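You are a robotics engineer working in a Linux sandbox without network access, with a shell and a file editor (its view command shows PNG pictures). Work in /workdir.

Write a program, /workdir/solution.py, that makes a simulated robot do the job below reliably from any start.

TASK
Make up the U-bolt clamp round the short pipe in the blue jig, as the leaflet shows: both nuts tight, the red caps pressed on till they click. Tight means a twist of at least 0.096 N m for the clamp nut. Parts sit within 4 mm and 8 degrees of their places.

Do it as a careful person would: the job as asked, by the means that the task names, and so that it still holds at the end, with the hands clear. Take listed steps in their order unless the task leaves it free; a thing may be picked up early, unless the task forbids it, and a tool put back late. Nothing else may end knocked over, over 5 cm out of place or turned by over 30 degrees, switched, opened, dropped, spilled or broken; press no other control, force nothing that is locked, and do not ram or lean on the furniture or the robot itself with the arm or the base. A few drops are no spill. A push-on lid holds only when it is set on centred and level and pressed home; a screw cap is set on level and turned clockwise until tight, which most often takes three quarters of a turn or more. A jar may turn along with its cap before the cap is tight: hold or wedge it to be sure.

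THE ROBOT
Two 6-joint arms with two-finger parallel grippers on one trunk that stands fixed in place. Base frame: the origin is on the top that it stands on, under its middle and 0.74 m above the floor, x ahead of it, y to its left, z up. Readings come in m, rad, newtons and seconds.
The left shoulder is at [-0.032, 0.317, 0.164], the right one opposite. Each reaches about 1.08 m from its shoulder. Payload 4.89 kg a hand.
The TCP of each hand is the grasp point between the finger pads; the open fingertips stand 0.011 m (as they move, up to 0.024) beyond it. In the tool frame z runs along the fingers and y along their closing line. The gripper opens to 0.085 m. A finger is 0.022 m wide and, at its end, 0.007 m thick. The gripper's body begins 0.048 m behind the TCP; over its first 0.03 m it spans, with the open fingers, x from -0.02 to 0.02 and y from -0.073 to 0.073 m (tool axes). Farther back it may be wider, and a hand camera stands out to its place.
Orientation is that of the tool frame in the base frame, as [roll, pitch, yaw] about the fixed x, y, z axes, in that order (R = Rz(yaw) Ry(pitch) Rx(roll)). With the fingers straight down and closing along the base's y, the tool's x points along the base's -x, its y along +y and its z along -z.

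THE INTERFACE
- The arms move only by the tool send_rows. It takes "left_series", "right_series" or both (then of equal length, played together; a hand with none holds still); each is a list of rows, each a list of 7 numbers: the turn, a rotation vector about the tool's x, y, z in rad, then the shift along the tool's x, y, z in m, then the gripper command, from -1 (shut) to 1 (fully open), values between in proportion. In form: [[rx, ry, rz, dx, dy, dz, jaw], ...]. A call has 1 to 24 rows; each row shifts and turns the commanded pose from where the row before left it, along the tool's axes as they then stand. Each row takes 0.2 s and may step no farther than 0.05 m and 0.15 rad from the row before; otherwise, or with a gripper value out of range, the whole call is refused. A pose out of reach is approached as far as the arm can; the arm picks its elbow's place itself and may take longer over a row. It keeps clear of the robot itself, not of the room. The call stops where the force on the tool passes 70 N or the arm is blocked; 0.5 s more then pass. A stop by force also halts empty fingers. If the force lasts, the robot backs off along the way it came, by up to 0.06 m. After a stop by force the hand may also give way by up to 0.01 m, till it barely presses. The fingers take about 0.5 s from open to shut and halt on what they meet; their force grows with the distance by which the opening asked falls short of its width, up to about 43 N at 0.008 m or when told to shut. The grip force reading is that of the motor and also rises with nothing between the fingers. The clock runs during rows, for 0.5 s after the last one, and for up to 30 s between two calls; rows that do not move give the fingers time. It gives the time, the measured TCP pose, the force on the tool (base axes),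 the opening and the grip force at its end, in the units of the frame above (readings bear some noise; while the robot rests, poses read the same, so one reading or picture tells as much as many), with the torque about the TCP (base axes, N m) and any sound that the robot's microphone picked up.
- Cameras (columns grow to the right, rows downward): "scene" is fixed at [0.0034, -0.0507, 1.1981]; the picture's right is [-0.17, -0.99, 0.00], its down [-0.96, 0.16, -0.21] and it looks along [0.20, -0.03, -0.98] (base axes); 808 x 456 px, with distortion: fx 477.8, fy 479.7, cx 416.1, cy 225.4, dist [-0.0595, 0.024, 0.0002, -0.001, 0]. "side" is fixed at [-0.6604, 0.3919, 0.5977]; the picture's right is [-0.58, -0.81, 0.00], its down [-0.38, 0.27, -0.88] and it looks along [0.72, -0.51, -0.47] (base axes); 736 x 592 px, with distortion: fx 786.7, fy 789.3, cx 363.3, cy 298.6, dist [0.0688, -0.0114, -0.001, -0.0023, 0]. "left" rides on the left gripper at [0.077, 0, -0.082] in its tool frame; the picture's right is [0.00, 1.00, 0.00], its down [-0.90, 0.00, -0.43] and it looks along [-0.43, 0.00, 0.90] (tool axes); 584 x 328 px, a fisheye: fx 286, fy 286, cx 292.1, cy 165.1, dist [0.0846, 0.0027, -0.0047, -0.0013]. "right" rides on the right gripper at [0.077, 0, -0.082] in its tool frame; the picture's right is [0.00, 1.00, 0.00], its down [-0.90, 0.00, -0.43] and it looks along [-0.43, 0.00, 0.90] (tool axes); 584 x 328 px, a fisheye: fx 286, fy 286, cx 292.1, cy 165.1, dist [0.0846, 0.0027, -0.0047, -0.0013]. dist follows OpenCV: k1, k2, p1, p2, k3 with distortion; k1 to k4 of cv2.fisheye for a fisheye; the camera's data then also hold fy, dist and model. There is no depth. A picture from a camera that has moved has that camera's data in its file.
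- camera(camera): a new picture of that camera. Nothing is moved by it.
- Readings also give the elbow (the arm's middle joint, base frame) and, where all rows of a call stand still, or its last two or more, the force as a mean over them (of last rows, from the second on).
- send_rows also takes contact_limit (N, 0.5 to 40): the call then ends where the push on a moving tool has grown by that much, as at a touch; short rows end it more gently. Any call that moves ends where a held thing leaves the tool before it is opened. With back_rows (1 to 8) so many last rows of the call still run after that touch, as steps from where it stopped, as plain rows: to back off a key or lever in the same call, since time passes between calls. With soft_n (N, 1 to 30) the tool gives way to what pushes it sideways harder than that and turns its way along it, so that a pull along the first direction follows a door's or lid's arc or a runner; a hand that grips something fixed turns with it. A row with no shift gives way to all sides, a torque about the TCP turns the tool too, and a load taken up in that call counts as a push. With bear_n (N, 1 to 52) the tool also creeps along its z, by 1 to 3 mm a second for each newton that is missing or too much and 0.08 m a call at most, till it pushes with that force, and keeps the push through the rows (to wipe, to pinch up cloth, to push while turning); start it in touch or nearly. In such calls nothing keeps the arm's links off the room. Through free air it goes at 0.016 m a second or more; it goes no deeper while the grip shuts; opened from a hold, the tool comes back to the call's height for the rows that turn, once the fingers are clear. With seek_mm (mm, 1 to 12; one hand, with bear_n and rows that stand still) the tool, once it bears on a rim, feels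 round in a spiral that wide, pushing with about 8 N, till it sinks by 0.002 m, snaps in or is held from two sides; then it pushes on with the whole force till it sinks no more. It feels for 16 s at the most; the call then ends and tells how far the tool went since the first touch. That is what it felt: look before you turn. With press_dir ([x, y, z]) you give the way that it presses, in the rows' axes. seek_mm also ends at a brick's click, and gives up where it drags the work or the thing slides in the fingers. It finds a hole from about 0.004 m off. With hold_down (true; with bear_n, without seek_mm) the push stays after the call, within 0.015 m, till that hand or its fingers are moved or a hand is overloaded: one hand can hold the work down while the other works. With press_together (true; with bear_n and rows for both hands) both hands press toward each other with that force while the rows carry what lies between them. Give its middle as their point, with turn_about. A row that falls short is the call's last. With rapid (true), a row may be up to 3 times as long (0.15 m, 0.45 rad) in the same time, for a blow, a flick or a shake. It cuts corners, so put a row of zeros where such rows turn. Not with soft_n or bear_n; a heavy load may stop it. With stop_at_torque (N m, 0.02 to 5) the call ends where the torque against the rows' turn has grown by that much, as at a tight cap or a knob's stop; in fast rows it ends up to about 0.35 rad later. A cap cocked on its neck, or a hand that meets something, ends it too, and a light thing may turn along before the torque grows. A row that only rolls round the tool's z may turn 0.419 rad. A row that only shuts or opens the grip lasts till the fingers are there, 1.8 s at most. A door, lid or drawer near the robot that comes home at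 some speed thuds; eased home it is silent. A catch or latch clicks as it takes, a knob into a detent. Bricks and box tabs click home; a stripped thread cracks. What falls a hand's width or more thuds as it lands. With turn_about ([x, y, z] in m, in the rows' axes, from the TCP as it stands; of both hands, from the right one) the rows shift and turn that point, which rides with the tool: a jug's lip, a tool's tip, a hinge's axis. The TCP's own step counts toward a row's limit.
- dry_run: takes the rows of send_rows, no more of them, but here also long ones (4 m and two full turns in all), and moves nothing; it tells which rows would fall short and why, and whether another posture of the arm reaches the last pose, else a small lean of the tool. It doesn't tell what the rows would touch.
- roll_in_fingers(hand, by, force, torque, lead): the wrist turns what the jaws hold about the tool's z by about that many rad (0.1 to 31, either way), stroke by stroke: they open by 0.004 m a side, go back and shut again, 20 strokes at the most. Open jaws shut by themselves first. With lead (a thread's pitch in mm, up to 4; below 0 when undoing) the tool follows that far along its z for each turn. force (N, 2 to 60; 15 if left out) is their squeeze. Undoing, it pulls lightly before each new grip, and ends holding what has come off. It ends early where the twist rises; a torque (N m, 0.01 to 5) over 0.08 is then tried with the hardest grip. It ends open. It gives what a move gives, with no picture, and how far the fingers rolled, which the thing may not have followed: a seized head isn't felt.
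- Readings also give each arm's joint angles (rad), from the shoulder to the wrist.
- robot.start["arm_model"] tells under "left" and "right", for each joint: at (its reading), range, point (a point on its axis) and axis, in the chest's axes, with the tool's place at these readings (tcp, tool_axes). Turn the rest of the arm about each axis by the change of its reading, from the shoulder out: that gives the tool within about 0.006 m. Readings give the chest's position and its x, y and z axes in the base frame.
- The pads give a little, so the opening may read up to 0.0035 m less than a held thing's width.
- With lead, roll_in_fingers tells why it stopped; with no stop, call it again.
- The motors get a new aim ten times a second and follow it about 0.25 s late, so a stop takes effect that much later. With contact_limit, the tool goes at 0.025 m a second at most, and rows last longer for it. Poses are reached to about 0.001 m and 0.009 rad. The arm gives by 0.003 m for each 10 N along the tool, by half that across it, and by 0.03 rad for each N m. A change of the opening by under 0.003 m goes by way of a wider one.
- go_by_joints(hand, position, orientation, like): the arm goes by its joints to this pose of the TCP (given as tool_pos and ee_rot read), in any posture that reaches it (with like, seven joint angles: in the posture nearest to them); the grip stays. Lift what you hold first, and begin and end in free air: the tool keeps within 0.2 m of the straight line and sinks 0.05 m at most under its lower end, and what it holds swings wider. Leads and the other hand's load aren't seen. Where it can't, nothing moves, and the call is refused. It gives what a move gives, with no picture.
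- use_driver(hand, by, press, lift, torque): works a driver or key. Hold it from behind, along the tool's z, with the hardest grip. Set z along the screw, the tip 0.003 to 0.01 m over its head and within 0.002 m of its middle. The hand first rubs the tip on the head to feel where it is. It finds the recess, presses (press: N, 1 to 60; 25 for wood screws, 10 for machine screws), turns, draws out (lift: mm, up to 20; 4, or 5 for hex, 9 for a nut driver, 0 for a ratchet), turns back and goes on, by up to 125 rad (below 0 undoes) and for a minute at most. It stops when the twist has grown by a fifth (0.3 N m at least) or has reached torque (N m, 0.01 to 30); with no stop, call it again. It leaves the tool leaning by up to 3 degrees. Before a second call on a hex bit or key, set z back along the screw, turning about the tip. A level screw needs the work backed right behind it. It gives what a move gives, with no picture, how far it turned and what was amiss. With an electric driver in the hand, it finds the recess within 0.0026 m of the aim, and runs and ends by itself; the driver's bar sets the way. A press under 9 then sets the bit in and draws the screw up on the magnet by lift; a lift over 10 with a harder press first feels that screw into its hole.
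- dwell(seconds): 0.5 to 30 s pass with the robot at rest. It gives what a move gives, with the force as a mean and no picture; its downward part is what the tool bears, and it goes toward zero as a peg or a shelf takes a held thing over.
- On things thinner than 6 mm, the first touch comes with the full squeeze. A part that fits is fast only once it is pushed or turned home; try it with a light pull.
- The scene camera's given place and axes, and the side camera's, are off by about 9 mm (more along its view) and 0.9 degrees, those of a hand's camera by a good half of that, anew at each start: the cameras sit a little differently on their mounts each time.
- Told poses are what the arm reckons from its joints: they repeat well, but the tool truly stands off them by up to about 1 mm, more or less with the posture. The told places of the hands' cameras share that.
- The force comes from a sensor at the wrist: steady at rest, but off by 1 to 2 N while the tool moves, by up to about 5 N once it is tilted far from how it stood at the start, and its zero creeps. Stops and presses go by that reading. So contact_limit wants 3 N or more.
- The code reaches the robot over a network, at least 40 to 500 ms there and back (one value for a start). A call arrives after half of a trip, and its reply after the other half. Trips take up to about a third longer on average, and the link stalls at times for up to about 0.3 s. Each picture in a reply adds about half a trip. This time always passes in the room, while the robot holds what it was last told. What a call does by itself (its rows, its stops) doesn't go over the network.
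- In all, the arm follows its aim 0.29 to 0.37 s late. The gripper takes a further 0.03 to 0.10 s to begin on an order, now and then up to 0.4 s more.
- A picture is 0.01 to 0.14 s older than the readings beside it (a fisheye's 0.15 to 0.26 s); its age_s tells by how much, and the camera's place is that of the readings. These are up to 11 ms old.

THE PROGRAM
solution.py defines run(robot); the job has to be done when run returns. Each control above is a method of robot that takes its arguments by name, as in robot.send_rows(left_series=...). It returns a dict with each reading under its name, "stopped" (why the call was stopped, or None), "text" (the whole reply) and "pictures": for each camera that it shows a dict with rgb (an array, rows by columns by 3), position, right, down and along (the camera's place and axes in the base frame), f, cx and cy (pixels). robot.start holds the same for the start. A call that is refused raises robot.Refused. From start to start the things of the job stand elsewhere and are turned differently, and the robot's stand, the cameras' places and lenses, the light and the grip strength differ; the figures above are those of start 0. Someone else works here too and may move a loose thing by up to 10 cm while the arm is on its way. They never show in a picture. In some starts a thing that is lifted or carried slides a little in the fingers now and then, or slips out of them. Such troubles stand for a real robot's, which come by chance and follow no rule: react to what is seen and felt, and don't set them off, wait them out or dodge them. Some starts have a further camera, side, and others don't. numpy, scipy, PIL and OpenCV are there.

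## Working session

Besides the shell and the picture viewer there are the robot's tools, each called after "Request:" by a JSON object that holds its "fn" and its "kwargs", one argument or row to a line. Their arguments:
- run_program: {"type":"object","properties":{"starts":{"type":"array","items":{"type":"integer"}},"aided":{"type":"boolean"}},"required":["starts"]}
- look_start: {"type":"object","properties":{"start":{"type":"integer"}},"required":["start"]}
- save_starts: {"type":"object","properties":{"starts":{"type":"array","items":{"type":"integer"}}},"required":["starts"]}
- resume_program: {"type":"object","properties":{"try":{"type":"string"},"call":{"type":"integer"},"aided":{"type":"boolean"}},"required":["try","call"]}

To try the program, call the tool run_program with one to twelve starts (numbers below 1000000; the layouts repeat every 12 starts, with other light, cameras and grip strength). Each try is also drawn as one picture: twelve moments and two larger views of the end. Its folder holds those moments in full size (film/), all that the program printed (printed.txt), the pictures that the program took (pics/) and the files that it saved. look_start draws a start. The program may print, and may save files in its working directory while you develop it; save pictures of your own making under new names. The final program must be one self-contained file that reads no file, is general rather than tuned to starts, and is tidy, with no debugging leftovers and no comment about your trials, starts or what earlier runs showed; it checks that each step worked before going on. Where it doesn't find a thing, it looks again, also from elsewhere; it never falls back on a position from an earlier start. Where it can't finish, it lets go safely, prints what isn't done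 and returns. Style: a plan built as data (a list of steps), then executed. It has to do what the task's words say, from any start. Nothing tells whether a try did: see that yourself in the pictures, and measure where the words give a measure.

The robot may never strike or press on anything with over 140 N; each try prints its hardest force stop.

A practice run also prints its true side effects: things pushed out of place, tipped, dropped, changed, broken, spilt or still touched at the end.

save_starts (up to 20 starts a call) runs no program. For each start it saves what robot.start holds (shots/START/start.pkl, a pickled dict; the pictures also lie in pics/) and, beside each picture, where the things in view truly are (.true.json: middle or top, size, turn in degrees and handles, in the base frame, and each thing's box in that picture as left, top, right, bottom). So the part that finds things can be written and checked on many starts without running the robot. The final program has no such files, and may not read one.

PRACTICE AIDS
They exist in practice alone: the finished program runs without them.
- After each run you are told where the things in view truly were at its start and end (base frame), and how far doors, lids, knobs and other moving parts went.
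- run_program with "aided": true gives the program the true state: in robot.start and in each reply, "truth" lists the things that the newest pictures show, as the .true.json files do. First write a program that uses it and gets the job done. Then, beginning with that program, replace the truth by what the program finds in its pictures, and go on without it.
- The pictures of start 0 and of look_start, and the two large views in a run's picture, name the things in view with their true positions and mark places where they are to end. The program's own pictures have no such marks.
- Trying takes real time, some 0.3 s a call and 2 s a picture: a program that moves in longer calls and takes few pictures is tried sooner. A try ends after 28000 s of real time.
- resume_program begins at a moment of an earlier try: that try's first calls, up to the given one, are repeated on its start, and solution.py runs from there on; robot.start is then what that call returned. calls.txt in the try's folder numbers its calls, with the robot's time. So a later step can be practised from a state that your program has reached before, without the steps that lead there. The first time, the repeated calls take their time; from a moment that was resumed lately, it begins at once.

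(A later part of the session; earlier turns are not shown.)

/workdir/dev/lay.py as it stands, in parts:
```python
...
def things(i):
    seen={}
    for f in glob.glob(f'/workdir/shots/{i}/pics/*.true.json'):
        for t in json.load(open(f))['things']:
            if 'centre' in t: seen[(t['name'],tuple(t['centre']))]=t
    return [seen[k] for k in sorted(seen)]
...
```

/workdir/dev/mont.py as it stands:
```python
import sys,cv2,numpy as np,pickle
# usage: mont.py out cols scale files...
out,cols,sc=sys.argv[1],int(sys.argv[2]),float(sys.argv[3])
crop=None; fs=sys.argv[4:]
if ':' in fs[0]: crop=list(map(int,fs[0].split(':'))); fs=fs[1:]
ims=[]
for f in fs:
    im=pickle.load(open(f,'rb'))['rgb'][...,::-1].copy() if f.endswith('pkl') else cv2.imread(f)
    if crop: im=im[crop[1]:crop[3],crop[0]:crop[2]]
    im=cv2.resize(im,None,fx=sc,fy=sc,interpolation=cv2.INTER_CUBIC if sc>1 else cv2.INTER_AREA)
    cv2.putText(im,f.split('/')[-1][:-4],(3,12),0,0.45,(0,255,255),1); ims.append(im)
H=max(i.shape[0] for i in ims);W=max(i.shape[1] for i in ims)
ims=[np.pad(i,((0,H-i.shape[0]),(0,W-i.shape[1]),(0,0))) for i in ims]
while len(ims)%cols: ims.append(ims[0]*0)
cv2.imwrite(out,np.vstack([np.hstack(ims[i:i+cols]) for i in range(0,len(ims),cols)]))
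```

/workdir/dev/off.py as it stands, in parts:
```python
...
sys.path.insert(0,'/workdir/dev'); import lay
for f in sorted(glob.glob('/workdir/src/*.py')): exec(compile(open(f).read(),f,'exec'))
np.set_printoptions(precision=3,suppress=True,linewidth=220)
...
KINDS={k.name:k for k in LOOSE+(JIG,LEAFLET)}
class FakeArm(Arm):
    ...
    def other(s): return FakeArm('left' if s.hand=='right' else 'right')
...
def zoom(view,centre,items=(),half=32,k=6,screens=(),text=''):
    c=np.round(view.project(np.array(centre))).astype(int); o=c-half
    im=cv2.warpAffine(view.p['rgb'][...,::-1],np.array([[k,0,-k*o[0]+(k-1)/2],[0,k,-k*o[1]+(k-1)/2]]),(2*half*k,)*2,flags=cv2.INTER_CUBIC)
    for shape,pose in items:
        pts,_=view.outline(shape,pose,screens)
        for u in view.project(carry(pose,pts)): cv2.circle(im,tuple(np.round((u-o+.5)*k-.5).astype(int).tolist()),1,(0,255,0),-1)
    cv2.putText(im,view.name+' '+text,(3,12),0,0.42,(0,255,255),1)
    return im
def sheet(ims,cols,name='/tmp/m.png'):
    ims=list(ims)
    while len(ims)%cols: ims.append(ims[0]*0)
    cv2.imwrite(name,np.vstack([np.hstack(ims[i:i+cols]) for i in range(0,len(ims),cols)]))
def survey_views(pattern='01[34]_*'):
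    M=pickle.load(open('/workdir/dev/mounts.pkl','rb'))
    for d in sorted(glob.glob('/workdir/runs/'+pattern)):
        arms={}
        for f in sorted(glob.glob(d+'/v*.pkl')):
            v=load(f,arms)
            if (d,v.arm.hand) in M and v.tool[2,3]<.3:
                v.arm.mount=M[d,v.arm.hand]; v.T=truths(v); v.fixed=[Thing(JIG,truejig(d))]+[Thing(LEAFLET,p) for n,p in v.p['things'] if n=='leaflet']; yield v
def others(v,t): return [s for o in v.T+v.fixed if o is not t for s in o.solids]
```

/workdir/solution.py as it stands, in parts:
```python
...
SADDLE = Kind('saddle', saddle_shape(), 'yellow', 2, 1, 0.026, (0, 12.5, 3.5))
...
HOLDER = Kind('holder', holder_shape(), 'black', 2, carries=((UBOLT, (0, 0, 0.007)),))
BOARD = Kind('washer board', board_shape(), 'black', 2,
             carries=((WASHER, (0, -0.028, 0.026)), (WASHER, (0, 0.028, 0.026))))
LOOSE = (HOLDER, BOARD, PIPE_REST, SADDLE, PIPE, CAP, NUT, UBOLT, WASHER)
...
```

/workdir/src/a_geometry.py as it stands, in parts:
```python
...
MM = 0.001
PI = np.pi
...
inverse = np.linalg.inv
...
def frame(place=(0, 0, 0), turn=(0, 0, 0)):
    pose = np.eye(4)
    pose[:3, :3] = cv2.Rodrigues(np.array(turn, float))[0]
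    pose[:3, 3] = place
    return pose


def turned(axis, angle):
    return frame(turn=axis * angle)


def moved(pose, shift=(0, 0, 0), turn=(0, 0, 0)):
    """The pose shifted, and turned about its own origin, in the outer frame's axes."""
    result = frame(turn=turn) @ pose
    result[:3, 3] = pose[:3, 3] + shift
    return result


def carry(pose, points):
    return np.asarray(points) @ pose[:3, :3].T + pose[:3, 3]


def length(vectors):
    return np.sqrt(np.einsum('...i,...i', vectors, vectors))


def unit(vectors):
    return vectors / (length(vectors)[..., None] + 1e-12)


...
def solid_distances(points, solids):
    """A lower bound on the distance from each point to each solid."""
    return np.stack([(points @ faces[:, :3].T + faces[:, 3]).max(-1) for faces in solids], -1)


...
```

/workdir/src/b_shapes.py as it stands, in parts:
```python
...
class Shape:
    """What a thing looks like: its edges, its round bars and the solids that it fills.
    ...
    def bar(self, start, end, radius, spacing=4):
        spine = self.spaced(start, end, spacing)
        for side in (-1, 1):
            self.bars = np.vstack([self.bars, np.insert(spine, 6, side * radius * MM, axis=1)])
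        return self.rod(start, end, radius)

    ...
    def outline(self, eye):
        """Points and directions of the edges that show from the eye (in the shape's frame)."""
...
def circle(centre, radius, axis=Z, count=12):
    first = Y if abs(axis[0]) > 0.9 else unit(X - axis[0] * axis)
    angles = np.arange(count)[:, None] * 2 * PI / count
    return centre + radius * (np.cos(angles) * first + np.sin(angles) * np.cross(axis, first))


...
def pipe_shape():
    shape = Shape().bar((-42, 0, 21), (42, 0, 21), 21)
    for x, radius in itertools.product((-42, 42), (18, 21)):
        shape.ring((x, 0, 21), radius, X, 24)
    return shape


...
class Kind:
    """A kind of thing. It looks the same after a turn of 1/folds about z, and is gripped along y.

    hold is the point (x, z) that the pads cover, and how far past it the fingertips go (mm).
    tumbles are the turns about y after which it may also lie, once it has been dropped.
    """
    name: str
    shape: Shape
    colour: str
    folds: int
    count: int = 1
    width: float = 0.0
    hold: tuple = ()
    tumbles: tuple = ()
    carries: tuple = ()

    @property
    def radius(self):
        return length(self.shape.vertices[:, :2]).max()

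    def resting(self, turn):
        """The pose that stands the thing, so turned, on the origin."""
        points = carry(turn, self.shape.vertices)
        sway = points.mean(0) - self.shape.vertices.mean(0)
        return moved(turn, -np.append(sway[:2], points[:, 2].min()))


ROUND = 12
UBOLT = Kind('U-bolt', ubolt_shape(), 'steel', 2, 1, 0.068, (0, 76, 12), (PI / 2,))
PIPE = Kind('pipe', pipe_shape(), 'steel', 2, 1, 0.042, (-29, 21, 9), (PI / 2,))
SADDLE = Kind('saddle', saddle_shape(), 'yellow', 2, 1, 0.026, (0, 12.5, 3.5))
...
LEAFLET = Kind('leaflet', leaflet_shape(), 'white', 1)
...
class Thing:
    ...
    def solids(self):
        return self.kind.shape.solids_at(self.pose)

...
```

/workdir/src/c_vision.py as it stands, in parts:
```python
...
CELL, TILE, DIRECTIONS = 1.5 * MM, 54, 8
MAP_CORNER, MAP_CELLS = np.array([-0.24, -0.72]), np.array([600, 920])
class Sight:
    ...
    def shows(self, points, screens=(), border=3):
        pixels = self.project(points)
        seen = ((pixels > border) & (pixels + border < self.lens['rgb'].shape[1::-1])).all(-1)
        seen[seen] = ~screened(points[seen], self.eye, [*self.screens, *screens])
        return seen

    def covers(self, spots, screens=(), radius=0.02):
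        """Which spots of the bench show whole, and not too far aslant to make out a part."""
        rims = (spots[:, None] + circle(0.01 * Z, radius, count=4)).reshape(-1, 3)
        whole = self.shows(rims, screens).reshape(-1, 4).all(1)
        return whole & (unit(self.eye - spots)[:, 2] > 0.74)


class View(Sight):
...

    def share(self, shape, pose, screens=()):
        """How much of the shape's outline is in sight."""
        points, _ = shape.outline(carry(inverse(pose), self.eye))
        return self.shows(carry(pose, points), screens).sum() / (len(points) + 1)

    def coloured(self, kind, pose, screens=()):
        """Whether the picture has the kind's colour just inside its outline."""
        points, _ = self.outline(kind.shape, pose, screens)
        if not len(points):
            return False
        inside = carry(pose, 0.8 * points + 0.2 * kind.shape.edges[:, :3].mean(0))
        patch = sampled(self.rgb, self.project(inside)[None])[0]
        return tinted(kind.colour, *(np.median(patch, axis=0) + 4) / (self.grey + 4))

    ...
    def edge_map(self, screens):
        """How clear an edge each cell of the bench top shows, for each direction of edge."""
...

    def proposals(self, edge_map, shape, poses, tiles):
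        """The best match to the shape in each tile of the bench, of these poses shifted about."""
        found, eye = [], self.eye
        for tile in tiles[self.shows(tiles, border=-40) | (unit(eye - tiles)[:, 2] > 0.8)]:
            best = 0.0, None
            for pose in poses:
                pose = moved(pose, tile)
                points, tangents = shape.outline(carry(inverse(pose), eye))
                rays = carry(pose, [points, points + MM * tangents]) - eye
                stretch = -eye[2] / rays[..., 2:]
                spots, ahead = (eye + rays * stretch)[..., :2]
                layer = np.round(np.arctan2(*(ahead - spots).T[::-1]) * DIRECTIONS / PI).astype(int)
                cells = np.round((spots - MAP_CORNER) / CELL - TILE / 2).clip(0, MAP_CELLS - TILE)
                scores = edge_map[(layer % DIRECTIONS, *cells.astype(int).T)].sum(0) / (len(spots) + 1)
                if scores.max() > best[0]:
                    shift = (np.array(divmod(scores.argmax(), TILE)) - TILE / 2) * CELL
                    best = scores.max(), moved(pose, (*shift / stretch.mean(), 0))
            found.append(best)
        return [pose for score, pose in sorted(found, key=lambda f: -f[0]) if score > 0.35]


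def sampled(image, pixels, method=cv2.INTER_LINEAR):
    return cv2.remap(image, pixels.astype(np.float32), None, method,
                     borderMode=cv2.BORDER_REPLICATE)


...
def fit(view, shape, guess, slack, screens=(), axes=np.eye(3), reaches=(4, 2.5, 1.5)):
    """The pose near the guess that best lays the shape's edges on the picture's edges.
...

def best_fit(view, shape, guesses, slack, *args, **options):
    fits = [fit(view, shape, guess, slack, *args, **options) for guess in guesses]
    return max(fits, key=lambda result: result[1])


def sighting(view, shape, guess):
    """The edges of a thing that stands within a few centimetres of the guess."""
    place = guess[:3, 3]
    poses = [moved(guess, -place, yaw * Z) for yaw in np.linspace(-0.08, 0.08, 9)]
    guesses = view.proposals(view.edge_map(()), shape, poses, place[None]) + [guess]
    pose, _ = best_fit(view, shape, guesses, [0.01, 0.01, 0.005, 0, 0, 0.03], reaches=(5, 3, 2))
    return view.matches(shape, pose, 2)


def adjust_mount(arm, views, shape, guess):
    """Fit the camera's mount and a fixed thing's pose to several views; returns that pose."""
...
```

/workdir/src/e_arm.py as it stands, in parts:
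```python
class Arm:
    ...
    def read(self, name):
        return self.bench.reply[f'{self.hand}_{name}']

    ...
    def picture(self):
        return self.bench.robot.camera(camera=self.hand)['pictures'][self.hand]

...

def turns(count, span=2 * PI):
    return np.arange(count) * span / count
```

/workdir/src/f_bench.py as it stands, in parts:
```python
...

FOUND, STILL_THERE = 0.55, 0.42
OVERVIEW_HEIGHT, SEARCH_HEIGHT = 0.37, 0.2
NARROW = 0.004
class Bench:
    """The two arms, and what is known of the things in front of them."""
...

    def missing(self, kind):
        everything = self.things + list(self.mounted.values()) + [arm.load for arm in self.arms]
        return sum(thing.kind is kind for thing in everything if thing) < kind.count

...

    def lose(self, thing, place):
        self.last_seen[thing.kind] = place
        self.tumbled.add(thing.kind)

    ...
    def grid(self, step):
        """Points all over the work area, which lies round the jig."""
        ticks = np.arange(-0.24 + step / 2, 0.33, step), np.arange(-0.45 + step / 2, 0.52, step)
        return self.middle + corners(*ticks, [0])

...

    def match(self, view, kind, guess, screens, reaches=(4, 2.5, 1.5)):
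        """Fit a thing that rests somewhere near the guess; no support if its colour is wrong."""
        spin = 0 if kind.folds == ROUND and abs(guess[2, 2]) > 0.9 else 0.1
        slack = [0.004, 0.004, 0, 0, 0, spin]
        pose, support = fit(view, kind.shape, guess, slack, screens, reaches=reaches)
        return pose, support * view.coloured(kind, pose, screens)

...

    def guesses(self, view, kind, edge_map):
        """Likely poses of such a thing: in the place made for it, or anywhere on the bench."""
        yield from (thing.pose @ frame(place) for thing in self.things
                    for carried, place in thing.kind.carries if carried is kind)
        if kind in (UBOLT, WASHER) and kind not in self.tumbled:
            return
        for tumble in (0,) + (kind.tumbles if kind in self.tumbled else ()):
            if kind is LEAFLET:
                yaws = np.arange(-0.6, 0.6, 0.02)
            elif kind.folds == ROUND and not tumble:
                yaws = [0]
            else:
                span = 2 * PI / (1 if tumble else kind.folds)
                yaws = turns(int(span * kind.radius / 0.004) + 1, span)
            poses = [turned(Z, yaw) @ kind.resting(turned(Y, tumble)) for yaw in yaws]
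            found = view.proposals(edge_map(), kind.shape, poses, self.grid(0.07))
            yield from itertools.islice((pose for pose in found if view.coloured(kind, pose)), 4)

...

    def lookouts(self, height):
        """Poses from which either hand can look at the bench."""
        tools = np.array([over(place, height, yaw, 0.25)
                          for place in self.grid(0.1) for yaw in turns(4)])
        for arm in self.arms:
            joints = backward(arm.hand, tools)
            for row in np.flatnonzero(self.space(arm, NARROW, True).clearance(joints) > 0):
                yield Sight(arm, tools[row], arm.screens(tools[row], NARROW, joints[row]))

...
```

View /tmp/m.png

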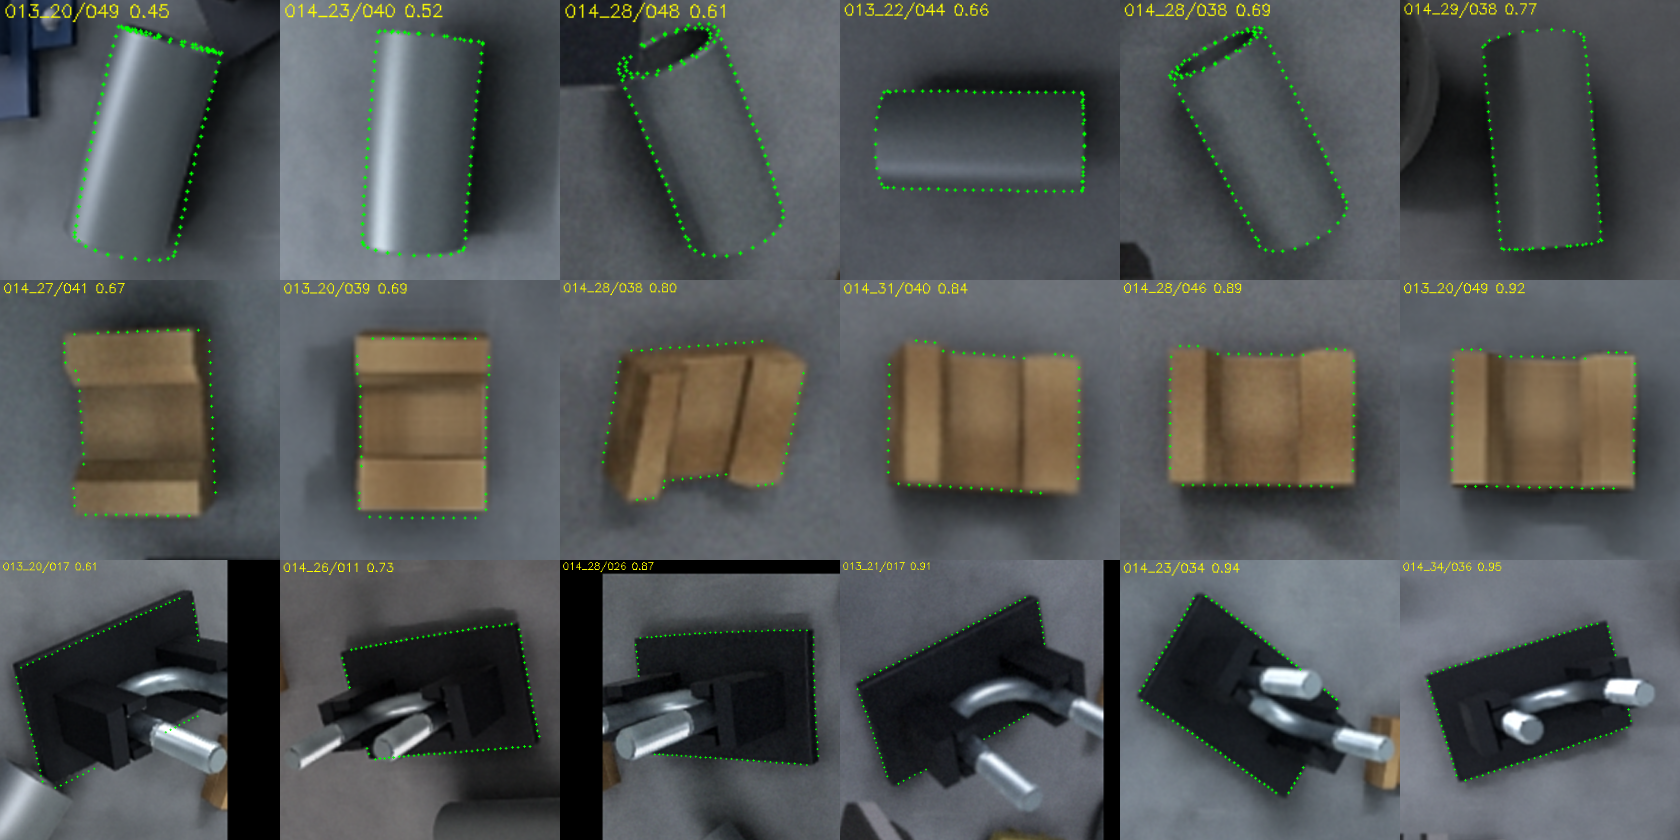

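```bash
cd /workdir && cat > dev/scan_eval.py <<'E'
exec(open('/workdir/dev/off.py').read())
from multiprocessing import Pool
cv2.setNumThreads(1)
KS=[KINDS[n] for n in sys.argv[1:]] or list(LOOSE[:7])
def work(pat):
    out=[]
    for v in survey_views(pat):
        b=Bench.__new__(Bench); b.things=list(v.fixed); b.mounted={}; b.tumbled=set(); b.arms=[]
        em=functools.cache(lambda:v.edge_map([s for t in v.fixed for s in t.solids]))
        for k in KS:
            b.things=v.fixed+[t for t in v.T if t.kind in (HOLDER,BOARD,SADDLE) and LOOSE.index(t.kind)<LOOSE.index(k)]; sc=b.solids()
            G=[g for g in b.guesses(v,k,em) if v.share(k.shape,g,sc)>.55]
            F=[b.match(v,k,g,sc,(5,3,2,1.5)) for g in G]; T=[t for t in v.T if t.kind is k]
            def pic(P,s): 
                half=int(k.radius*1.5/length(v.eye-P[:3,3])*300)+10; return cv2.resize(zoom(v,P[:3,3],[(k.shape,P)],half,max(2,100//half),sc,f'{s:.2f}'),(200,200))
            for P,s in F:
                e=min([length((P-t.pose)[:2,3]) for t in T]+[1])
                if e>.006 and s>.3: out.append((k.name,'FP',s,e,unit(v.eye-P[:3,3])[2],pic(P,s)))
            for t in T:
                if v.share(k.shape,t.pose,others(v,t))>.8 and unit(v.eye-t.centre)[2]>.74:
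                    s=max([s for P,s in F if length((P-t.pose)[:2,3])<.006]+[0]); out.append((k.name,'TP',s,0,unit(v.eye-t.centre)[2],pic(t.pose,s)))
    return out
with Pool(2) as p: R=sum(p.map(work,[os.path.basename(d) for d in glob.glob('/workdir/runs/01[34]_*')],1),[])
ims=[]
for k in KS:
    tp=sorted([r for r in R if r[:2]==(k.name,'TP')],key=lambda r:r[2]); fp=sorted([r for r in R if r[:2]==(k.name,'FP')],key=lambda r:-r[2])
    print(k.name,len(tp),'TP',np.percentile([r[2] for r in tp],[0,5,10,20,50]).round(2),'FP',[(round(float(r[2]),2),round(r[3]*1000),round(float(r[4]),2)) for r in fp[:7]])
    row=[r[5] for r in tp[:3]+fp[:5]]; ims+=row+[row[0]*0]*(8-len(row))
sheet(ims,8)
E
time OMP_NUM_THREADS=1 python dev/scan_eval.py
```

```text
Still running in the background as job /tmp/bash_jobs.1000/06118aa44e50 (pid 2652).
```

View /tmp/m.png

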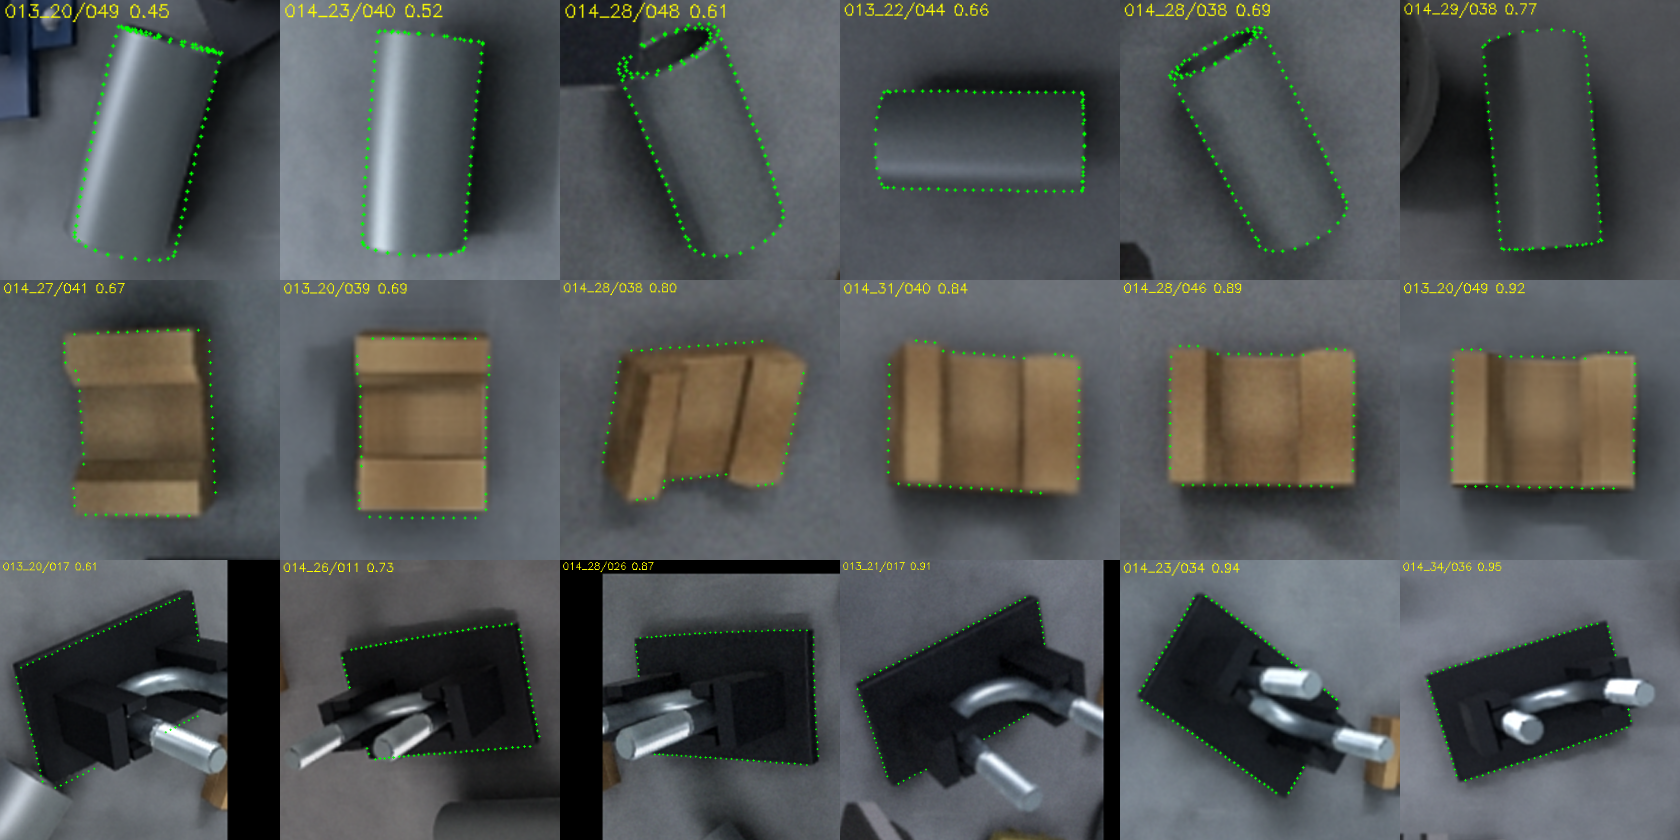

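```bash
top -bn1 | head -12
```

```text
top - 12:16:12 up  1:05,  0 users,  load average: 1.41, 1.82, 1.43
Tasks: 80 total, 1 running, 79 sleep, 0 d-sleep, 0 stopped, 0 zombie
%Cpu(s):  0.0 us,  0.0 sy,  0.0 ni, 97.6 id,  2.4 wa,  0.0 hi,  0.0 si,  0.0 st 
MiB Mem :   3984.7 total,   3258.4 free,    360.4 used,    588.5 buff/cache     
MiB Swap:      0.0 total,      0.0 free,      0.0 used.   3624.4 avail Mem 

  PID USER      PR  NI    VIRT    RES    SHR S  %CPU  %MEM     TIME+ COMMAND
    1 root      10 -10   65572  13548   9916 S   5.0   0.3   0:17.67 process_a+
    2 root      20   0       0      0      0 S   0.0   0.0   0:00.00 kthreadd
    3 root      20   0       0      0      0 S   0.0   0.0   0:00.00 pool_work+
    4 root       0 -20       0      0      0 I   0.0   0.0   0:00.00 kworker/R+
    5 root       0 -20       0      0      0 I   0.0   0.0   0:00.00 kworker/R+
```

```bash
cat /tmp/bash_jobs.1000/06118aa44e50/std*
```

```text
real	9m52.798s
user	18m40.483s
sys	0m3.721s
holder 40 TP [0.66 0.69 0.73 0.82 0.89] FP [(0.94, 1000, 0.53), (0.94, 1000, 0.53), (0.91, 158, 0.87), (0.91, 1000, 0.49), (0.91, 1000, 0.49), (0.91, 1000, 0.49), (0.91, 1000, 0.49)]
washer board 45 TP [0.   0.37 0.65 0.71 0.86] FP [(0.91, 1000, 0.56), (0.89, 7, 0.64), (0.82, 1000, 0.56), (0.82, 11, 0.62), (0.81, 15, 0.6), (0.8, 15, 0.59), (0.8, 14, 0.61)]
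pipe rest 19 TP [0.64 0.67 0.72 0.81 0.88] FP [(0.84, 9, 0.67), (0.84, 9, 0.67), (0.81, 6, 0.64), (0.81, 6, 0.64), (0.52, 7, 0.85), (0.37, 13, 0.65)]
saddle 48 TP [0.   0.92 0.93 0.94 0.96] FP [(0.82, 10, 0.61), (0.65, 58, 0.77), (0.64, 57, 0.7), (0.63, 56, 0.79), (0.62, 11, 0.5), (0.61, 57, 0.75), (0.61, 56, 0.79)]
pipe 32 TP [0.   0.   0.34 0.51 0.65] FP [(0.8, 528, 0.8), (0.8, 528, 0.8), (0.79, 528, 0.8), (0.79, 528, 0.8), (0.76, 369, 0.74), (0.76, 529, 0.79), (0.76, 529, 0.79)]
cap 182 TP [0.   0.59 0.67 0.72 0.81] FP [(0.44, 8, 0.88), (0.37, 14, 0.68), (0.34, 8, 0.89), (0.34, 14, 0.68), (0.31, 8, 0.89)]
nut 155 TP [0.   0.   0.53 0.63 0.76] FP [(0.9, 7, 0.62), (0.87, 7, 0.72), (0.56, 113, 0.82), (0.56, 131, 0.55), (0.55, 113, 0.82), (0.54, 190, 0.91), (0.52, 330, 0.89)]
```

View /tmp/m.png

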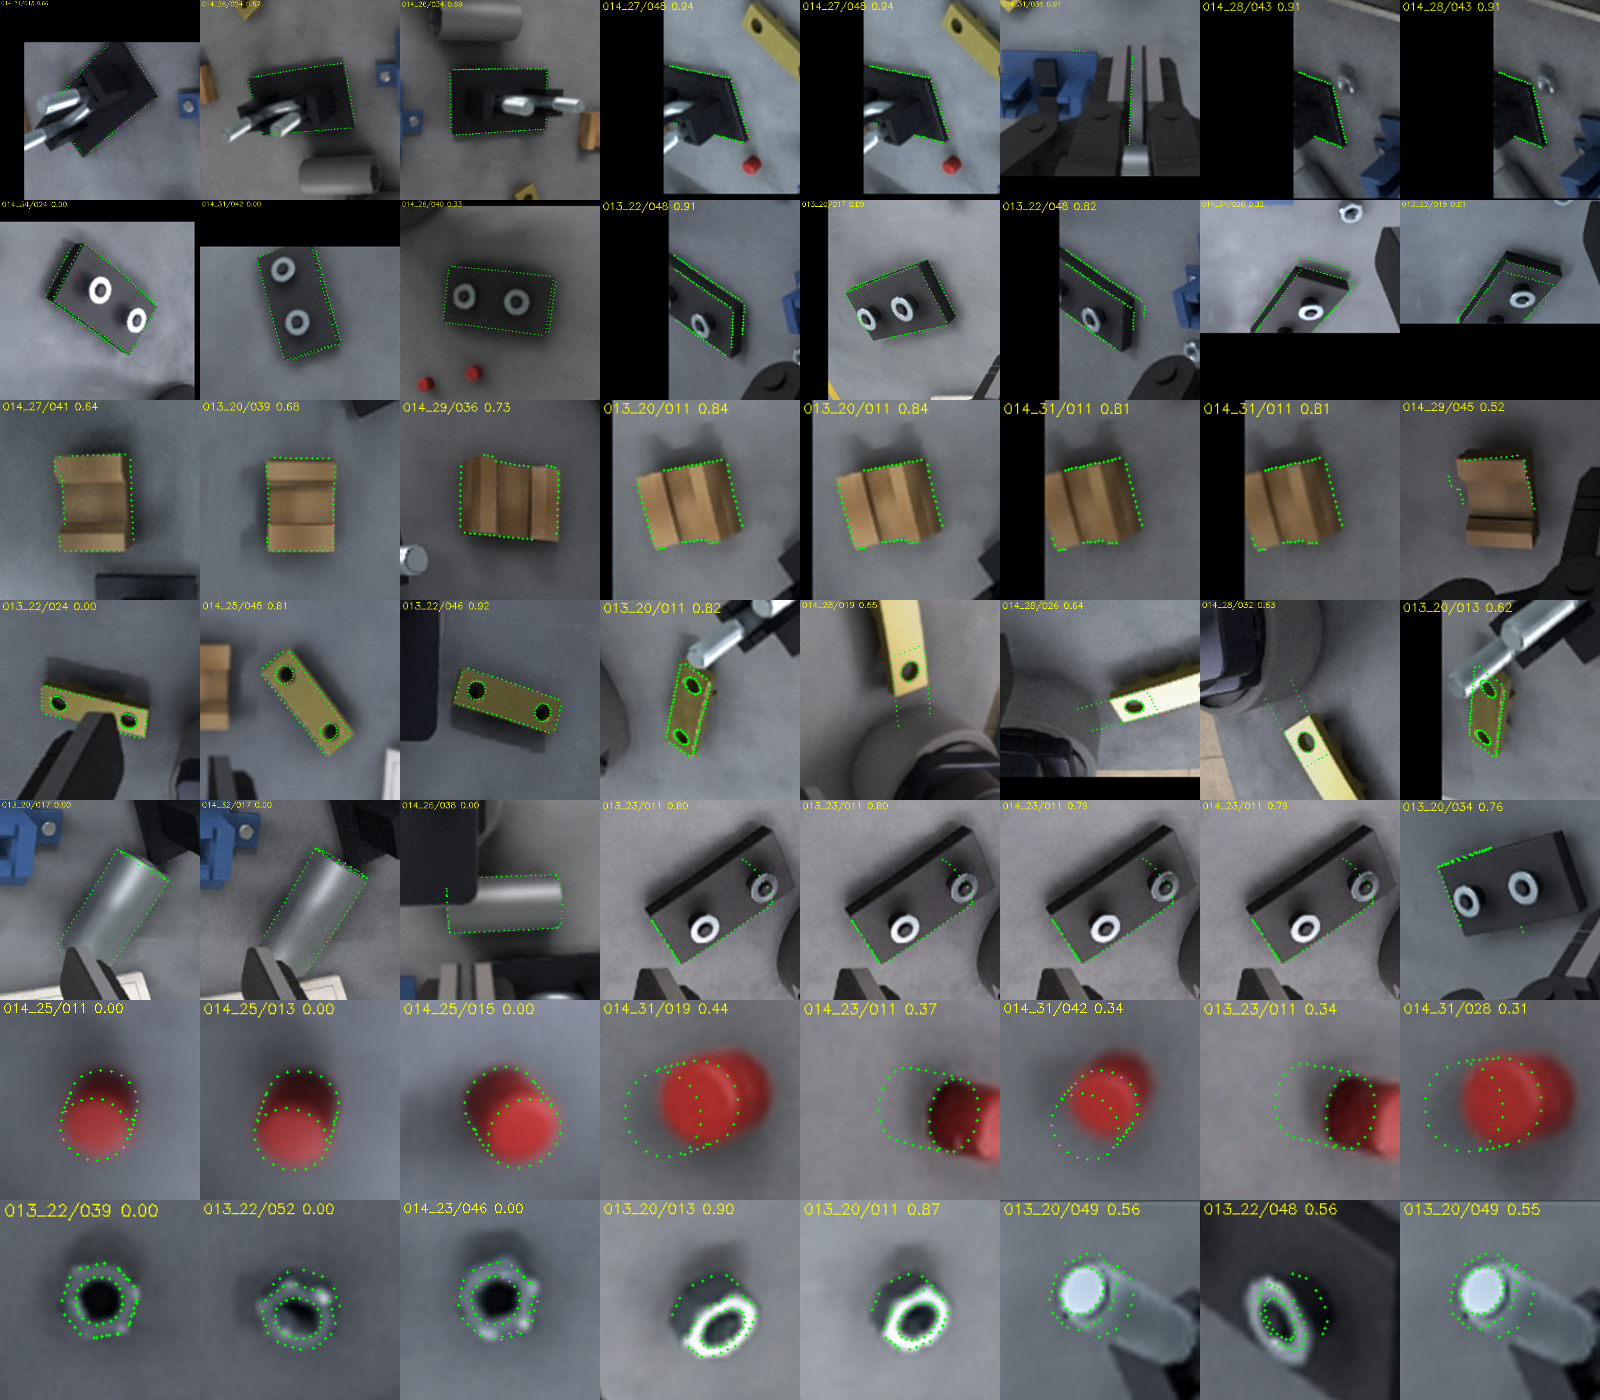

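```bash
cd /workdir && python - <<'E'
def sub(f,a,b):
    s=open(f).read(); assert a in s,(f,a); open(f,'w').write(s.replace(a,b,1))
def between(f,a,b,new):
    s=open(f).read(); i=s.index(a); j=s.index(b,i); open(f,'w').write(s[:i]+new+s[j:])
V='src/c_vision.py'; B='src/f_bench.py'; S='src/b_shapes.py'
between(V,'    def proposals(','\n\ndef sampled','''    def proposals(self, edge_map, shape, poses, tiles):
        """Shifted copies of these poses where the shape matches the map, the best first."""
        found, eye = [], self.eye
        steep = unit(eye - tiles)[:, 2]
        for tile in tiles[(self.shows(tiles, border=-40) & (steep > 0.62)) | (steep > 0.8)]:
            scores = []
            for pose in (moved(pose, tile) for pose in poses):
                points, tangents = shape.outline(carry(inverse(pose), eye))
                rays = carry(pose, [points, points + MM * tangents]) - eye
                stretch = -eye[2] / rays[..., 2:]
                spots, ahead = (eye + rays * stretch)[..., :2]
                layer = np.round(np.arctan2(*(ahead - spots).T[::-1]) * DIRECTIONS / PI).astype(int)
                cells = np.round((spots - MAP_CORNER) / CELL - TILE / 2).clip(0, MAP_CELLS - TILE)
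                scores.append(edge_map[(layer % DIRECTIONS, *cells.astype(int).T)].mean(0))
            best, choice = np.max(scores, 0), np.argmax(scores, 0)
            for cell in np.argwhere((best > 0.3) & (best == cv2.dilate(best, np.ones((9, 9))))):
                shift = np.append((cell - TILE / 2) * CELL / stretch.mean(), 0)
                found.append((best[tuple(cell)], moved(poses[choice[tuple(cell)]], tile + shift)))
        taken = []
        for _, pose in sorted(found, key=lambda find: -find[0])[:80]:
            if all(length(pose[:3, 3] - place) > 0.005 for place in taken):
                taken.append(pose[:3, 3])
                yield pose
''')
sub(V,'''    guesses = view.proposals(view.edge_map(()), shape, poses, place[None]) + [guess]
''','''    guesses = list(view.proposals(view.edge_map(()), shape, poses, place[None]))[:2] + [guess]
''')
between(V,'    def share(','    def coloured','')
sub(V,'    def covers(','''    def displays(self, thing, screens, share):
        """Whether this share of the thing's outline is in sight, and not too far aslant."""
        points, _ = thing.kind.shape.outline(carry(inverse(thing.pose), self.eye))
        seen = self.shows(carry(thing.pose, points), screens)
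        return seen.sum() > share * len(seen) and unit(self.eye - thing.centre)[2] > 0.7

    def covers(''')
between(V,'def best_fit(','def sighting','''def best_fit(view, shape, guesses, slack, *args, **options):
    best = guesses[0], 0.0
    for guess in guesses:
        best = max(best, fit(view, shape, guess, slack, *args, **options), key=lambda f: f[1])
        if best[1] > 0.85:
            break
    return best


def around(pose, radius):
    """The pose, and four more that are shifted a little in its own plane."""
    return [pose] + [pose @ frame(shift) for shift in circle(0 * Z, radius, count=4)]


''')
sub(V,'[pose] + [pose @ frame(shift) for','[pose] + [moved(pose, shift) for')
sub(V,'shifted a little in its own plane','shifted a little to each side')
sub(S,"shape = Shape().bar((-42, 0, 21), (42, 0, 21), 21)","shape = Shape().bar((-42, 0, 21), (42, 0, 21), 21, 3)")
sub(S,"radius, X, 24)","radius, X, 20)")
sub(S,"    carries: tuple = ()\n","    carries: tuple = ()\n    support: float = 0.6\n")
sub(S,"(-29, 21, 9), (PI / 2,))","(-29, 21, 9), (PI / 2,), support=0.47)")
sub(S,"(0, 76, 12), (PI / 2,))","(0, 76, 12), (PI / 2,), support=0.53)")
sub(S,"once it has been dropped.\n","once it has been dropped.\n    support is the share of its edges that a picture must show for it to count as found.\n")
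sub(B,"FOUND, STILL_THERE = 0.55, 0.42\n","")
between(B,'    def match(','    def guesses','''    def match(self, view, thing):
        """Fit a thing that rests near its pose; there is no support if the colour is wrong."""
        kind, screens = thing.kind, self.solids(thing)
        spin = 0 if kind.folds == ROUND and abs(thing.pose[2, 2]) > 0.9 else 0.005 / kind.radius
        starts = around(thing.pose, 0.003) + [moved(thing.pose, turn=spin * Z)]
        pose, backing = best_fit(view, kind.shape, starts, [0.004, 0.004, 0, 0, 0, spin], screens)
        return pose, backing * view.coloured(kind, pose, screens)

    def review(self, view, kinds=LOOSE):
        """Bring what is known up to date with a picture."""
        for thing in [thing for thing in self.things if thing.kind in kinds]:
            if view.displays(thing, self.hiding(thing), 0.65):
                pose, backing = self.match(view, thing)
                if backing > 0.75 * thing.kind.support:
                    thing.pose = pose
                else:
                    self.things.remove(thing)
                    self.last_seen[thing.kind] = thing.centre
        edge_map = functools.cache(lambda count: view.edge_map(self.solids()))
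        for kind in filter(self.missing, kinds):
            guesses = self.guesses(view, kind, edge_map(len(self.things)))
            finds = [self.match(view, guess) for guess in guesses]
            for pose, backing in sorted(finds, key=lambda find: -find[1]):
                find = Thing(kind, pose)
                if backing > kind.support and self.missing(kind) and self.plausible(view, find):
                    self.things = [thing for thing in self.things if not clash(thing, find)] + [find]

    def hiding(self, thing):
        """The solids that may hide a thing, apart from those of its own stand."""
        stands = [other for other in self.things if other.kind.bears(thing.kind)]
        return self.solids(thing, *stands)

    def plausible(self, view, find):
        """Of two things that seem to share a place, only the larger can be real."""
        larger = [thing for thing in self.everything if thing.kind.radius >= find.kind.radius]
        return (view.coloured(find.kind, find.pose, self.solids())
                and view.displays(find, self.hiding(find), 0.78)
                and not any(clash(thing, find) for thing in larger))

''')
between(B,'    def guesses(','    def lookouts','''    def guesses(self, view, kind, edge_map):
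        """Likely places of such a thing: on the stand made for it, or anywhere on the bench."""
        sources = [[thing.pose @ frame(place) for thing in self.things
                    for carried, place in thing.kind.carries if carried is kind]]
        if kind in self.tumbled or not any(stand.bears(kind) for stand in LOOSE):
            tumbles = (0,) + (kind.tumbles if kind in self.tumbled else ())
            sources += [view.proposals(edge_map, kind.shape, kind.lies(tumble), self.grid(0.07))
                        for tumble in tumbles]
        for poses in sources:
            finds = (Thing(kind, pose) for pose in poses)
            yield from itertools.islice((find for find in finds if self.plausible(view, find)), 3)

''')
between(B,'    def missing(','    def lose','''    @property
    def everything(self):
        return self.things + list(self.mounted.values())

    def missing(self, kind):
        loads = [arm.load for arm in self.arms if arm.load]
        return sum(thing.kind is kind for thing in self.everything + loads) < kind.count

    def solids(self, *without):
        return [solid for thing in self.everything if thing not in without for solid in thing.solids]

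''')
between(S,'    def resting(','\n\nROUND = 12','''    def bears(self, kind):
        return any(carried is kind for carried, _ in self.carries)

    def lies(self, tumble):
        """The poses in which it may rest on the origin after this tumble."""
        points = carry(turned(Y, tumble), self.shape.vertices)
        sway = points.mean(0) - self.shape.vertices.mean(0)
        resting = frame(-np.append(sway[:2], points[:, 2].min()), tumble * Y)
        span = 2 * PI / (1 if tumble % PI else self.folds)
        yaws = turns(int(span * self.radius / 0.004) or 1, span) - span / 2
        return [turned(Z, yaw) @ resting for yaw in yaws if self is not LEAFLET or abs(yaw) < 0.6]
''')
s=open(S).read().rstrip('\n')+'''


def clash(one, other):
    """Whether two things would stand in each other."""
    def enters(a, b):
        rim = carry(a.pose, a.kind.shape.vertices) - a.centre
        return solid_distances(a.centre + np.vstack([0.8 * rim, 0.4 * rim]), b.solids).min() < 0

    related = one.kind.bears(other.kind) or other.kind.bears(one.kind)
    return not related and (enters(one, other) or enters(other, one))
'''
open(S,'w').write(s)
between('src/e_arm.py','\n\ndef turns(','    return np.arange(count)','@@'); sub('src/e_arm.py','@@    return np.arange(count) * span / count\n','')
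sub('src/a_geometry.py','def moved(','def turns(count, span=2 * PI):\n    return np.arange(count) * span / count\n\n\ndef moved(')
E
cat > dev/ed.py <<'E'
def sub(f,a,b):
    s=open(f).read(); assert a in s,(f,a); open(f,'w').write(s.replace(a,b,1))
def between(f,a,b,new):
    s=open(f).read(); i=s.index(a); j=s.index(b,i); open(f,'w').write(s[:i]+new+s[j:])
G,S,V,M,A,B,H,T=('/workdir/src/'+n+'.py' for n in 'a_geometry b_shapes c_vision d_motion e_arm f_bench g_handling h_task'.split())
E
cat > dev/scan_eval.py <<'E'
# replay the saved views through Bench.review and compare with the truth after each
exec(open('/workdir/dev/off.py').read())
from multiprocessing import Pool
cv2.setNumThreads(1)
def work(pat):
    b=None; out=[]; t0=time.time(); VS=list(survey_views(pat)); ALL=[t for v in VS for t in v.T]
    for v in VS:
        if b is None: b=Bench.__new__(Bench); b.things=list(v.fixed); b.mounted={}; b.tumbled=set(); b.arms=[]; b.last_seen={}
        before=list(b.things); old={t:t.pose for t in before}; b.review(v)
        out+=[f'{v.name[-3:]}:lost {t.kind.name}' for t in before if t not in b.things]
        for t in b.things:
            if t.kind in LOOSE and old.get(t) is not t.pose:
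                e=min([length((t.pose-u.pose)[:2,3]) for u in ALL if u.kind is t.kind]+[1])
                if e>.004: out.append(f'{v.name[-3:]}:{t.kind.name} {e*1000:.0f}')
    if b: print(pat,len(VS),f'{time.time()-t0:.0f}s','missing',[k.name for k in LOOSE if b.missing(k)],out,flush=True)
with Pool(2) as p: p.map(work,[os.path.basename(d) for d in sorted(glob.glob('/workdir/runs/01[34]_*'))],1)
E
time OMP_NUM_THREADS=1 python dev/scan_eval.py
```

```text
013_start21 5 14s missing ['pipe rest', 'saddle', 'pipe', 'nut', 'washer'] []
013_start20 19 29s missing [] ['011:holder 6', '011:washer board 6', '011:cap 4', '011:nut 7', '011:U-bolt 5', '011:washer 6', '011:washer 7', '017:holder 5']
013_start23 5 15s missing ['pipe rest', 'saddle', 'pipe', 'cap'] []
014_start21 5 13s missing ['pipe rest', 'saddle', 'pipe', 'nut', 'washer'] []
013_start22 19 50s missing ['washer board', 'U-bolt', 'washer'] ['011:holder 415', '024:holder 415', '034:holder 413', '036:washer board 400', '039:lost washer board', '039:holder 409', '041:lost holder', '041:holder 398', '048:washer board 398', '050:lost washer board', '052:holder 399']
014_start23 17 38s missing [] ['040:pipe 5']
014_start25 17 36s missing [] []
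014_start26 17 27s missing [] []
014_start27 17 35s missing [] []
014_start28 17 26s missing [] ['024:washer board 9', '034:washer board 8', '036:washer board 6']
014_start30 5 20s missing ['holder', 'washer board', 'pipe rest', 'pipe', 'nut', 'U-bolt', 'washer'] []
014_start29 17 58s missing ['pipe'] ['034:pipe 423', '040:lost pipe']
014_start31 17 49s missing ['U-bolt', 'washer'] ['036:holder 408', '040:washer board 408', '042:holder 407']
014_start32 17 29s missing [] []
014_start34 17 51s missing ['washer board', 'U-bolt', 'washer'] ['024:lost washer board', '024:lost washer', '024:lost washer', '024:holder 413', '034:holder 409', '034:pipe 227', '036:lost pipe', '036:washer board 397', '045:lost washer board', '047:holder 408']
real	4m28.145s
user	8m2.020s
sys	0m4.108s
```

```bash
cd /workdir && cat > /tmp/t4.py <<'E'
exec(open('/workdir/dev/off.py').read())
C={}
def tinted(c,*rgb): C.setdefault(K,[]).append(rgb); return True
for v in survey_views():
    for t in v.T:
        sc=[s for o in v.T+v.fixed if o is not t and not o.kind.bears(t.kind) for s in o.solids]
        if v.displays(t,sc,.65): K=t.kind.name; v.coloured(t.kind,t.pose,others(v,t))
for k,c in C.items():
    c=np.array(c); q=[0,2,50,98,100]; print(k,len(c),'bright',np.percentile(c.mean(1),q).round(2),'r/g',np.percentile(c[:,0]/c[:,1],q).round(2),'g/b',np.percentile(c[:,1]/c[:,2],q).round(2))
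E
python /tmp/t4.py; python dev/mont.py /tmp/m.png 2 1 runs/014_start29/v034* runs/014_start34/v034*
```

```text
holder 68 bright [0.24 0.24 0.28 0.41 0.43] r/g [0.94 0.94 0.97 0.99 1.  ] g/b [0.89 0.9  0.95 0.98 0.98]
washer board 57 bright [0.36 0.39 0.59 0.83 0.94] r/g [1.   1.   1.02 1.04 1.04] g/b [0.97 0.98 1.01 1.03 1.04]
cap 201 bright [0.38 0.48 0.69 0.85 0.92] r/g [1.21 1.48 2.63 3.12 3.24] g/b [0.99 1.   1.06 1.13 1.14]
nut 183 bright [0.68 0.74 1.1  1.46 1.86] r/g [0.9  0.91 0.95 1.02 1.05] g/b [0.96 0.97 1.   1.05 1.06]
U-bolt 56 bright [0.55 0.76 1.07 1.22 1.26] r/g [0.9  0.91 0.95 1.   1.  ] g/b [0.96 0.98 1.01 1.04 1.06]
washer 116 bright [0.45 0.65 1.53 2.13 2.3 ] r/g [0.87 0.93 0.97 1.08 1.08] g/b [0.94 0.97 1.02 1.09 1.1 ]
pipe 43 bright [0.46 0.56 0.83 1.05 1.08] r/g [0.96 0.96 0.97 0.99 0.99] g/b [0.97 0.97 1.01 1.05 1.05]
pipe rest 26 bright [0.76 0.76 0.94 1.06 1.06] r/g [1.27 1.28 1.31 1.35 1.36] g/b [1.4  1.42 1.49 1.55 1.55]
saddle 55 bright [0.68 0.81 1.11 2.3  2.34] r/g [1.01 1.02 1.12 1.15 1.15] g/b [1.12 1.21 1.75 1.87 1.88]
```

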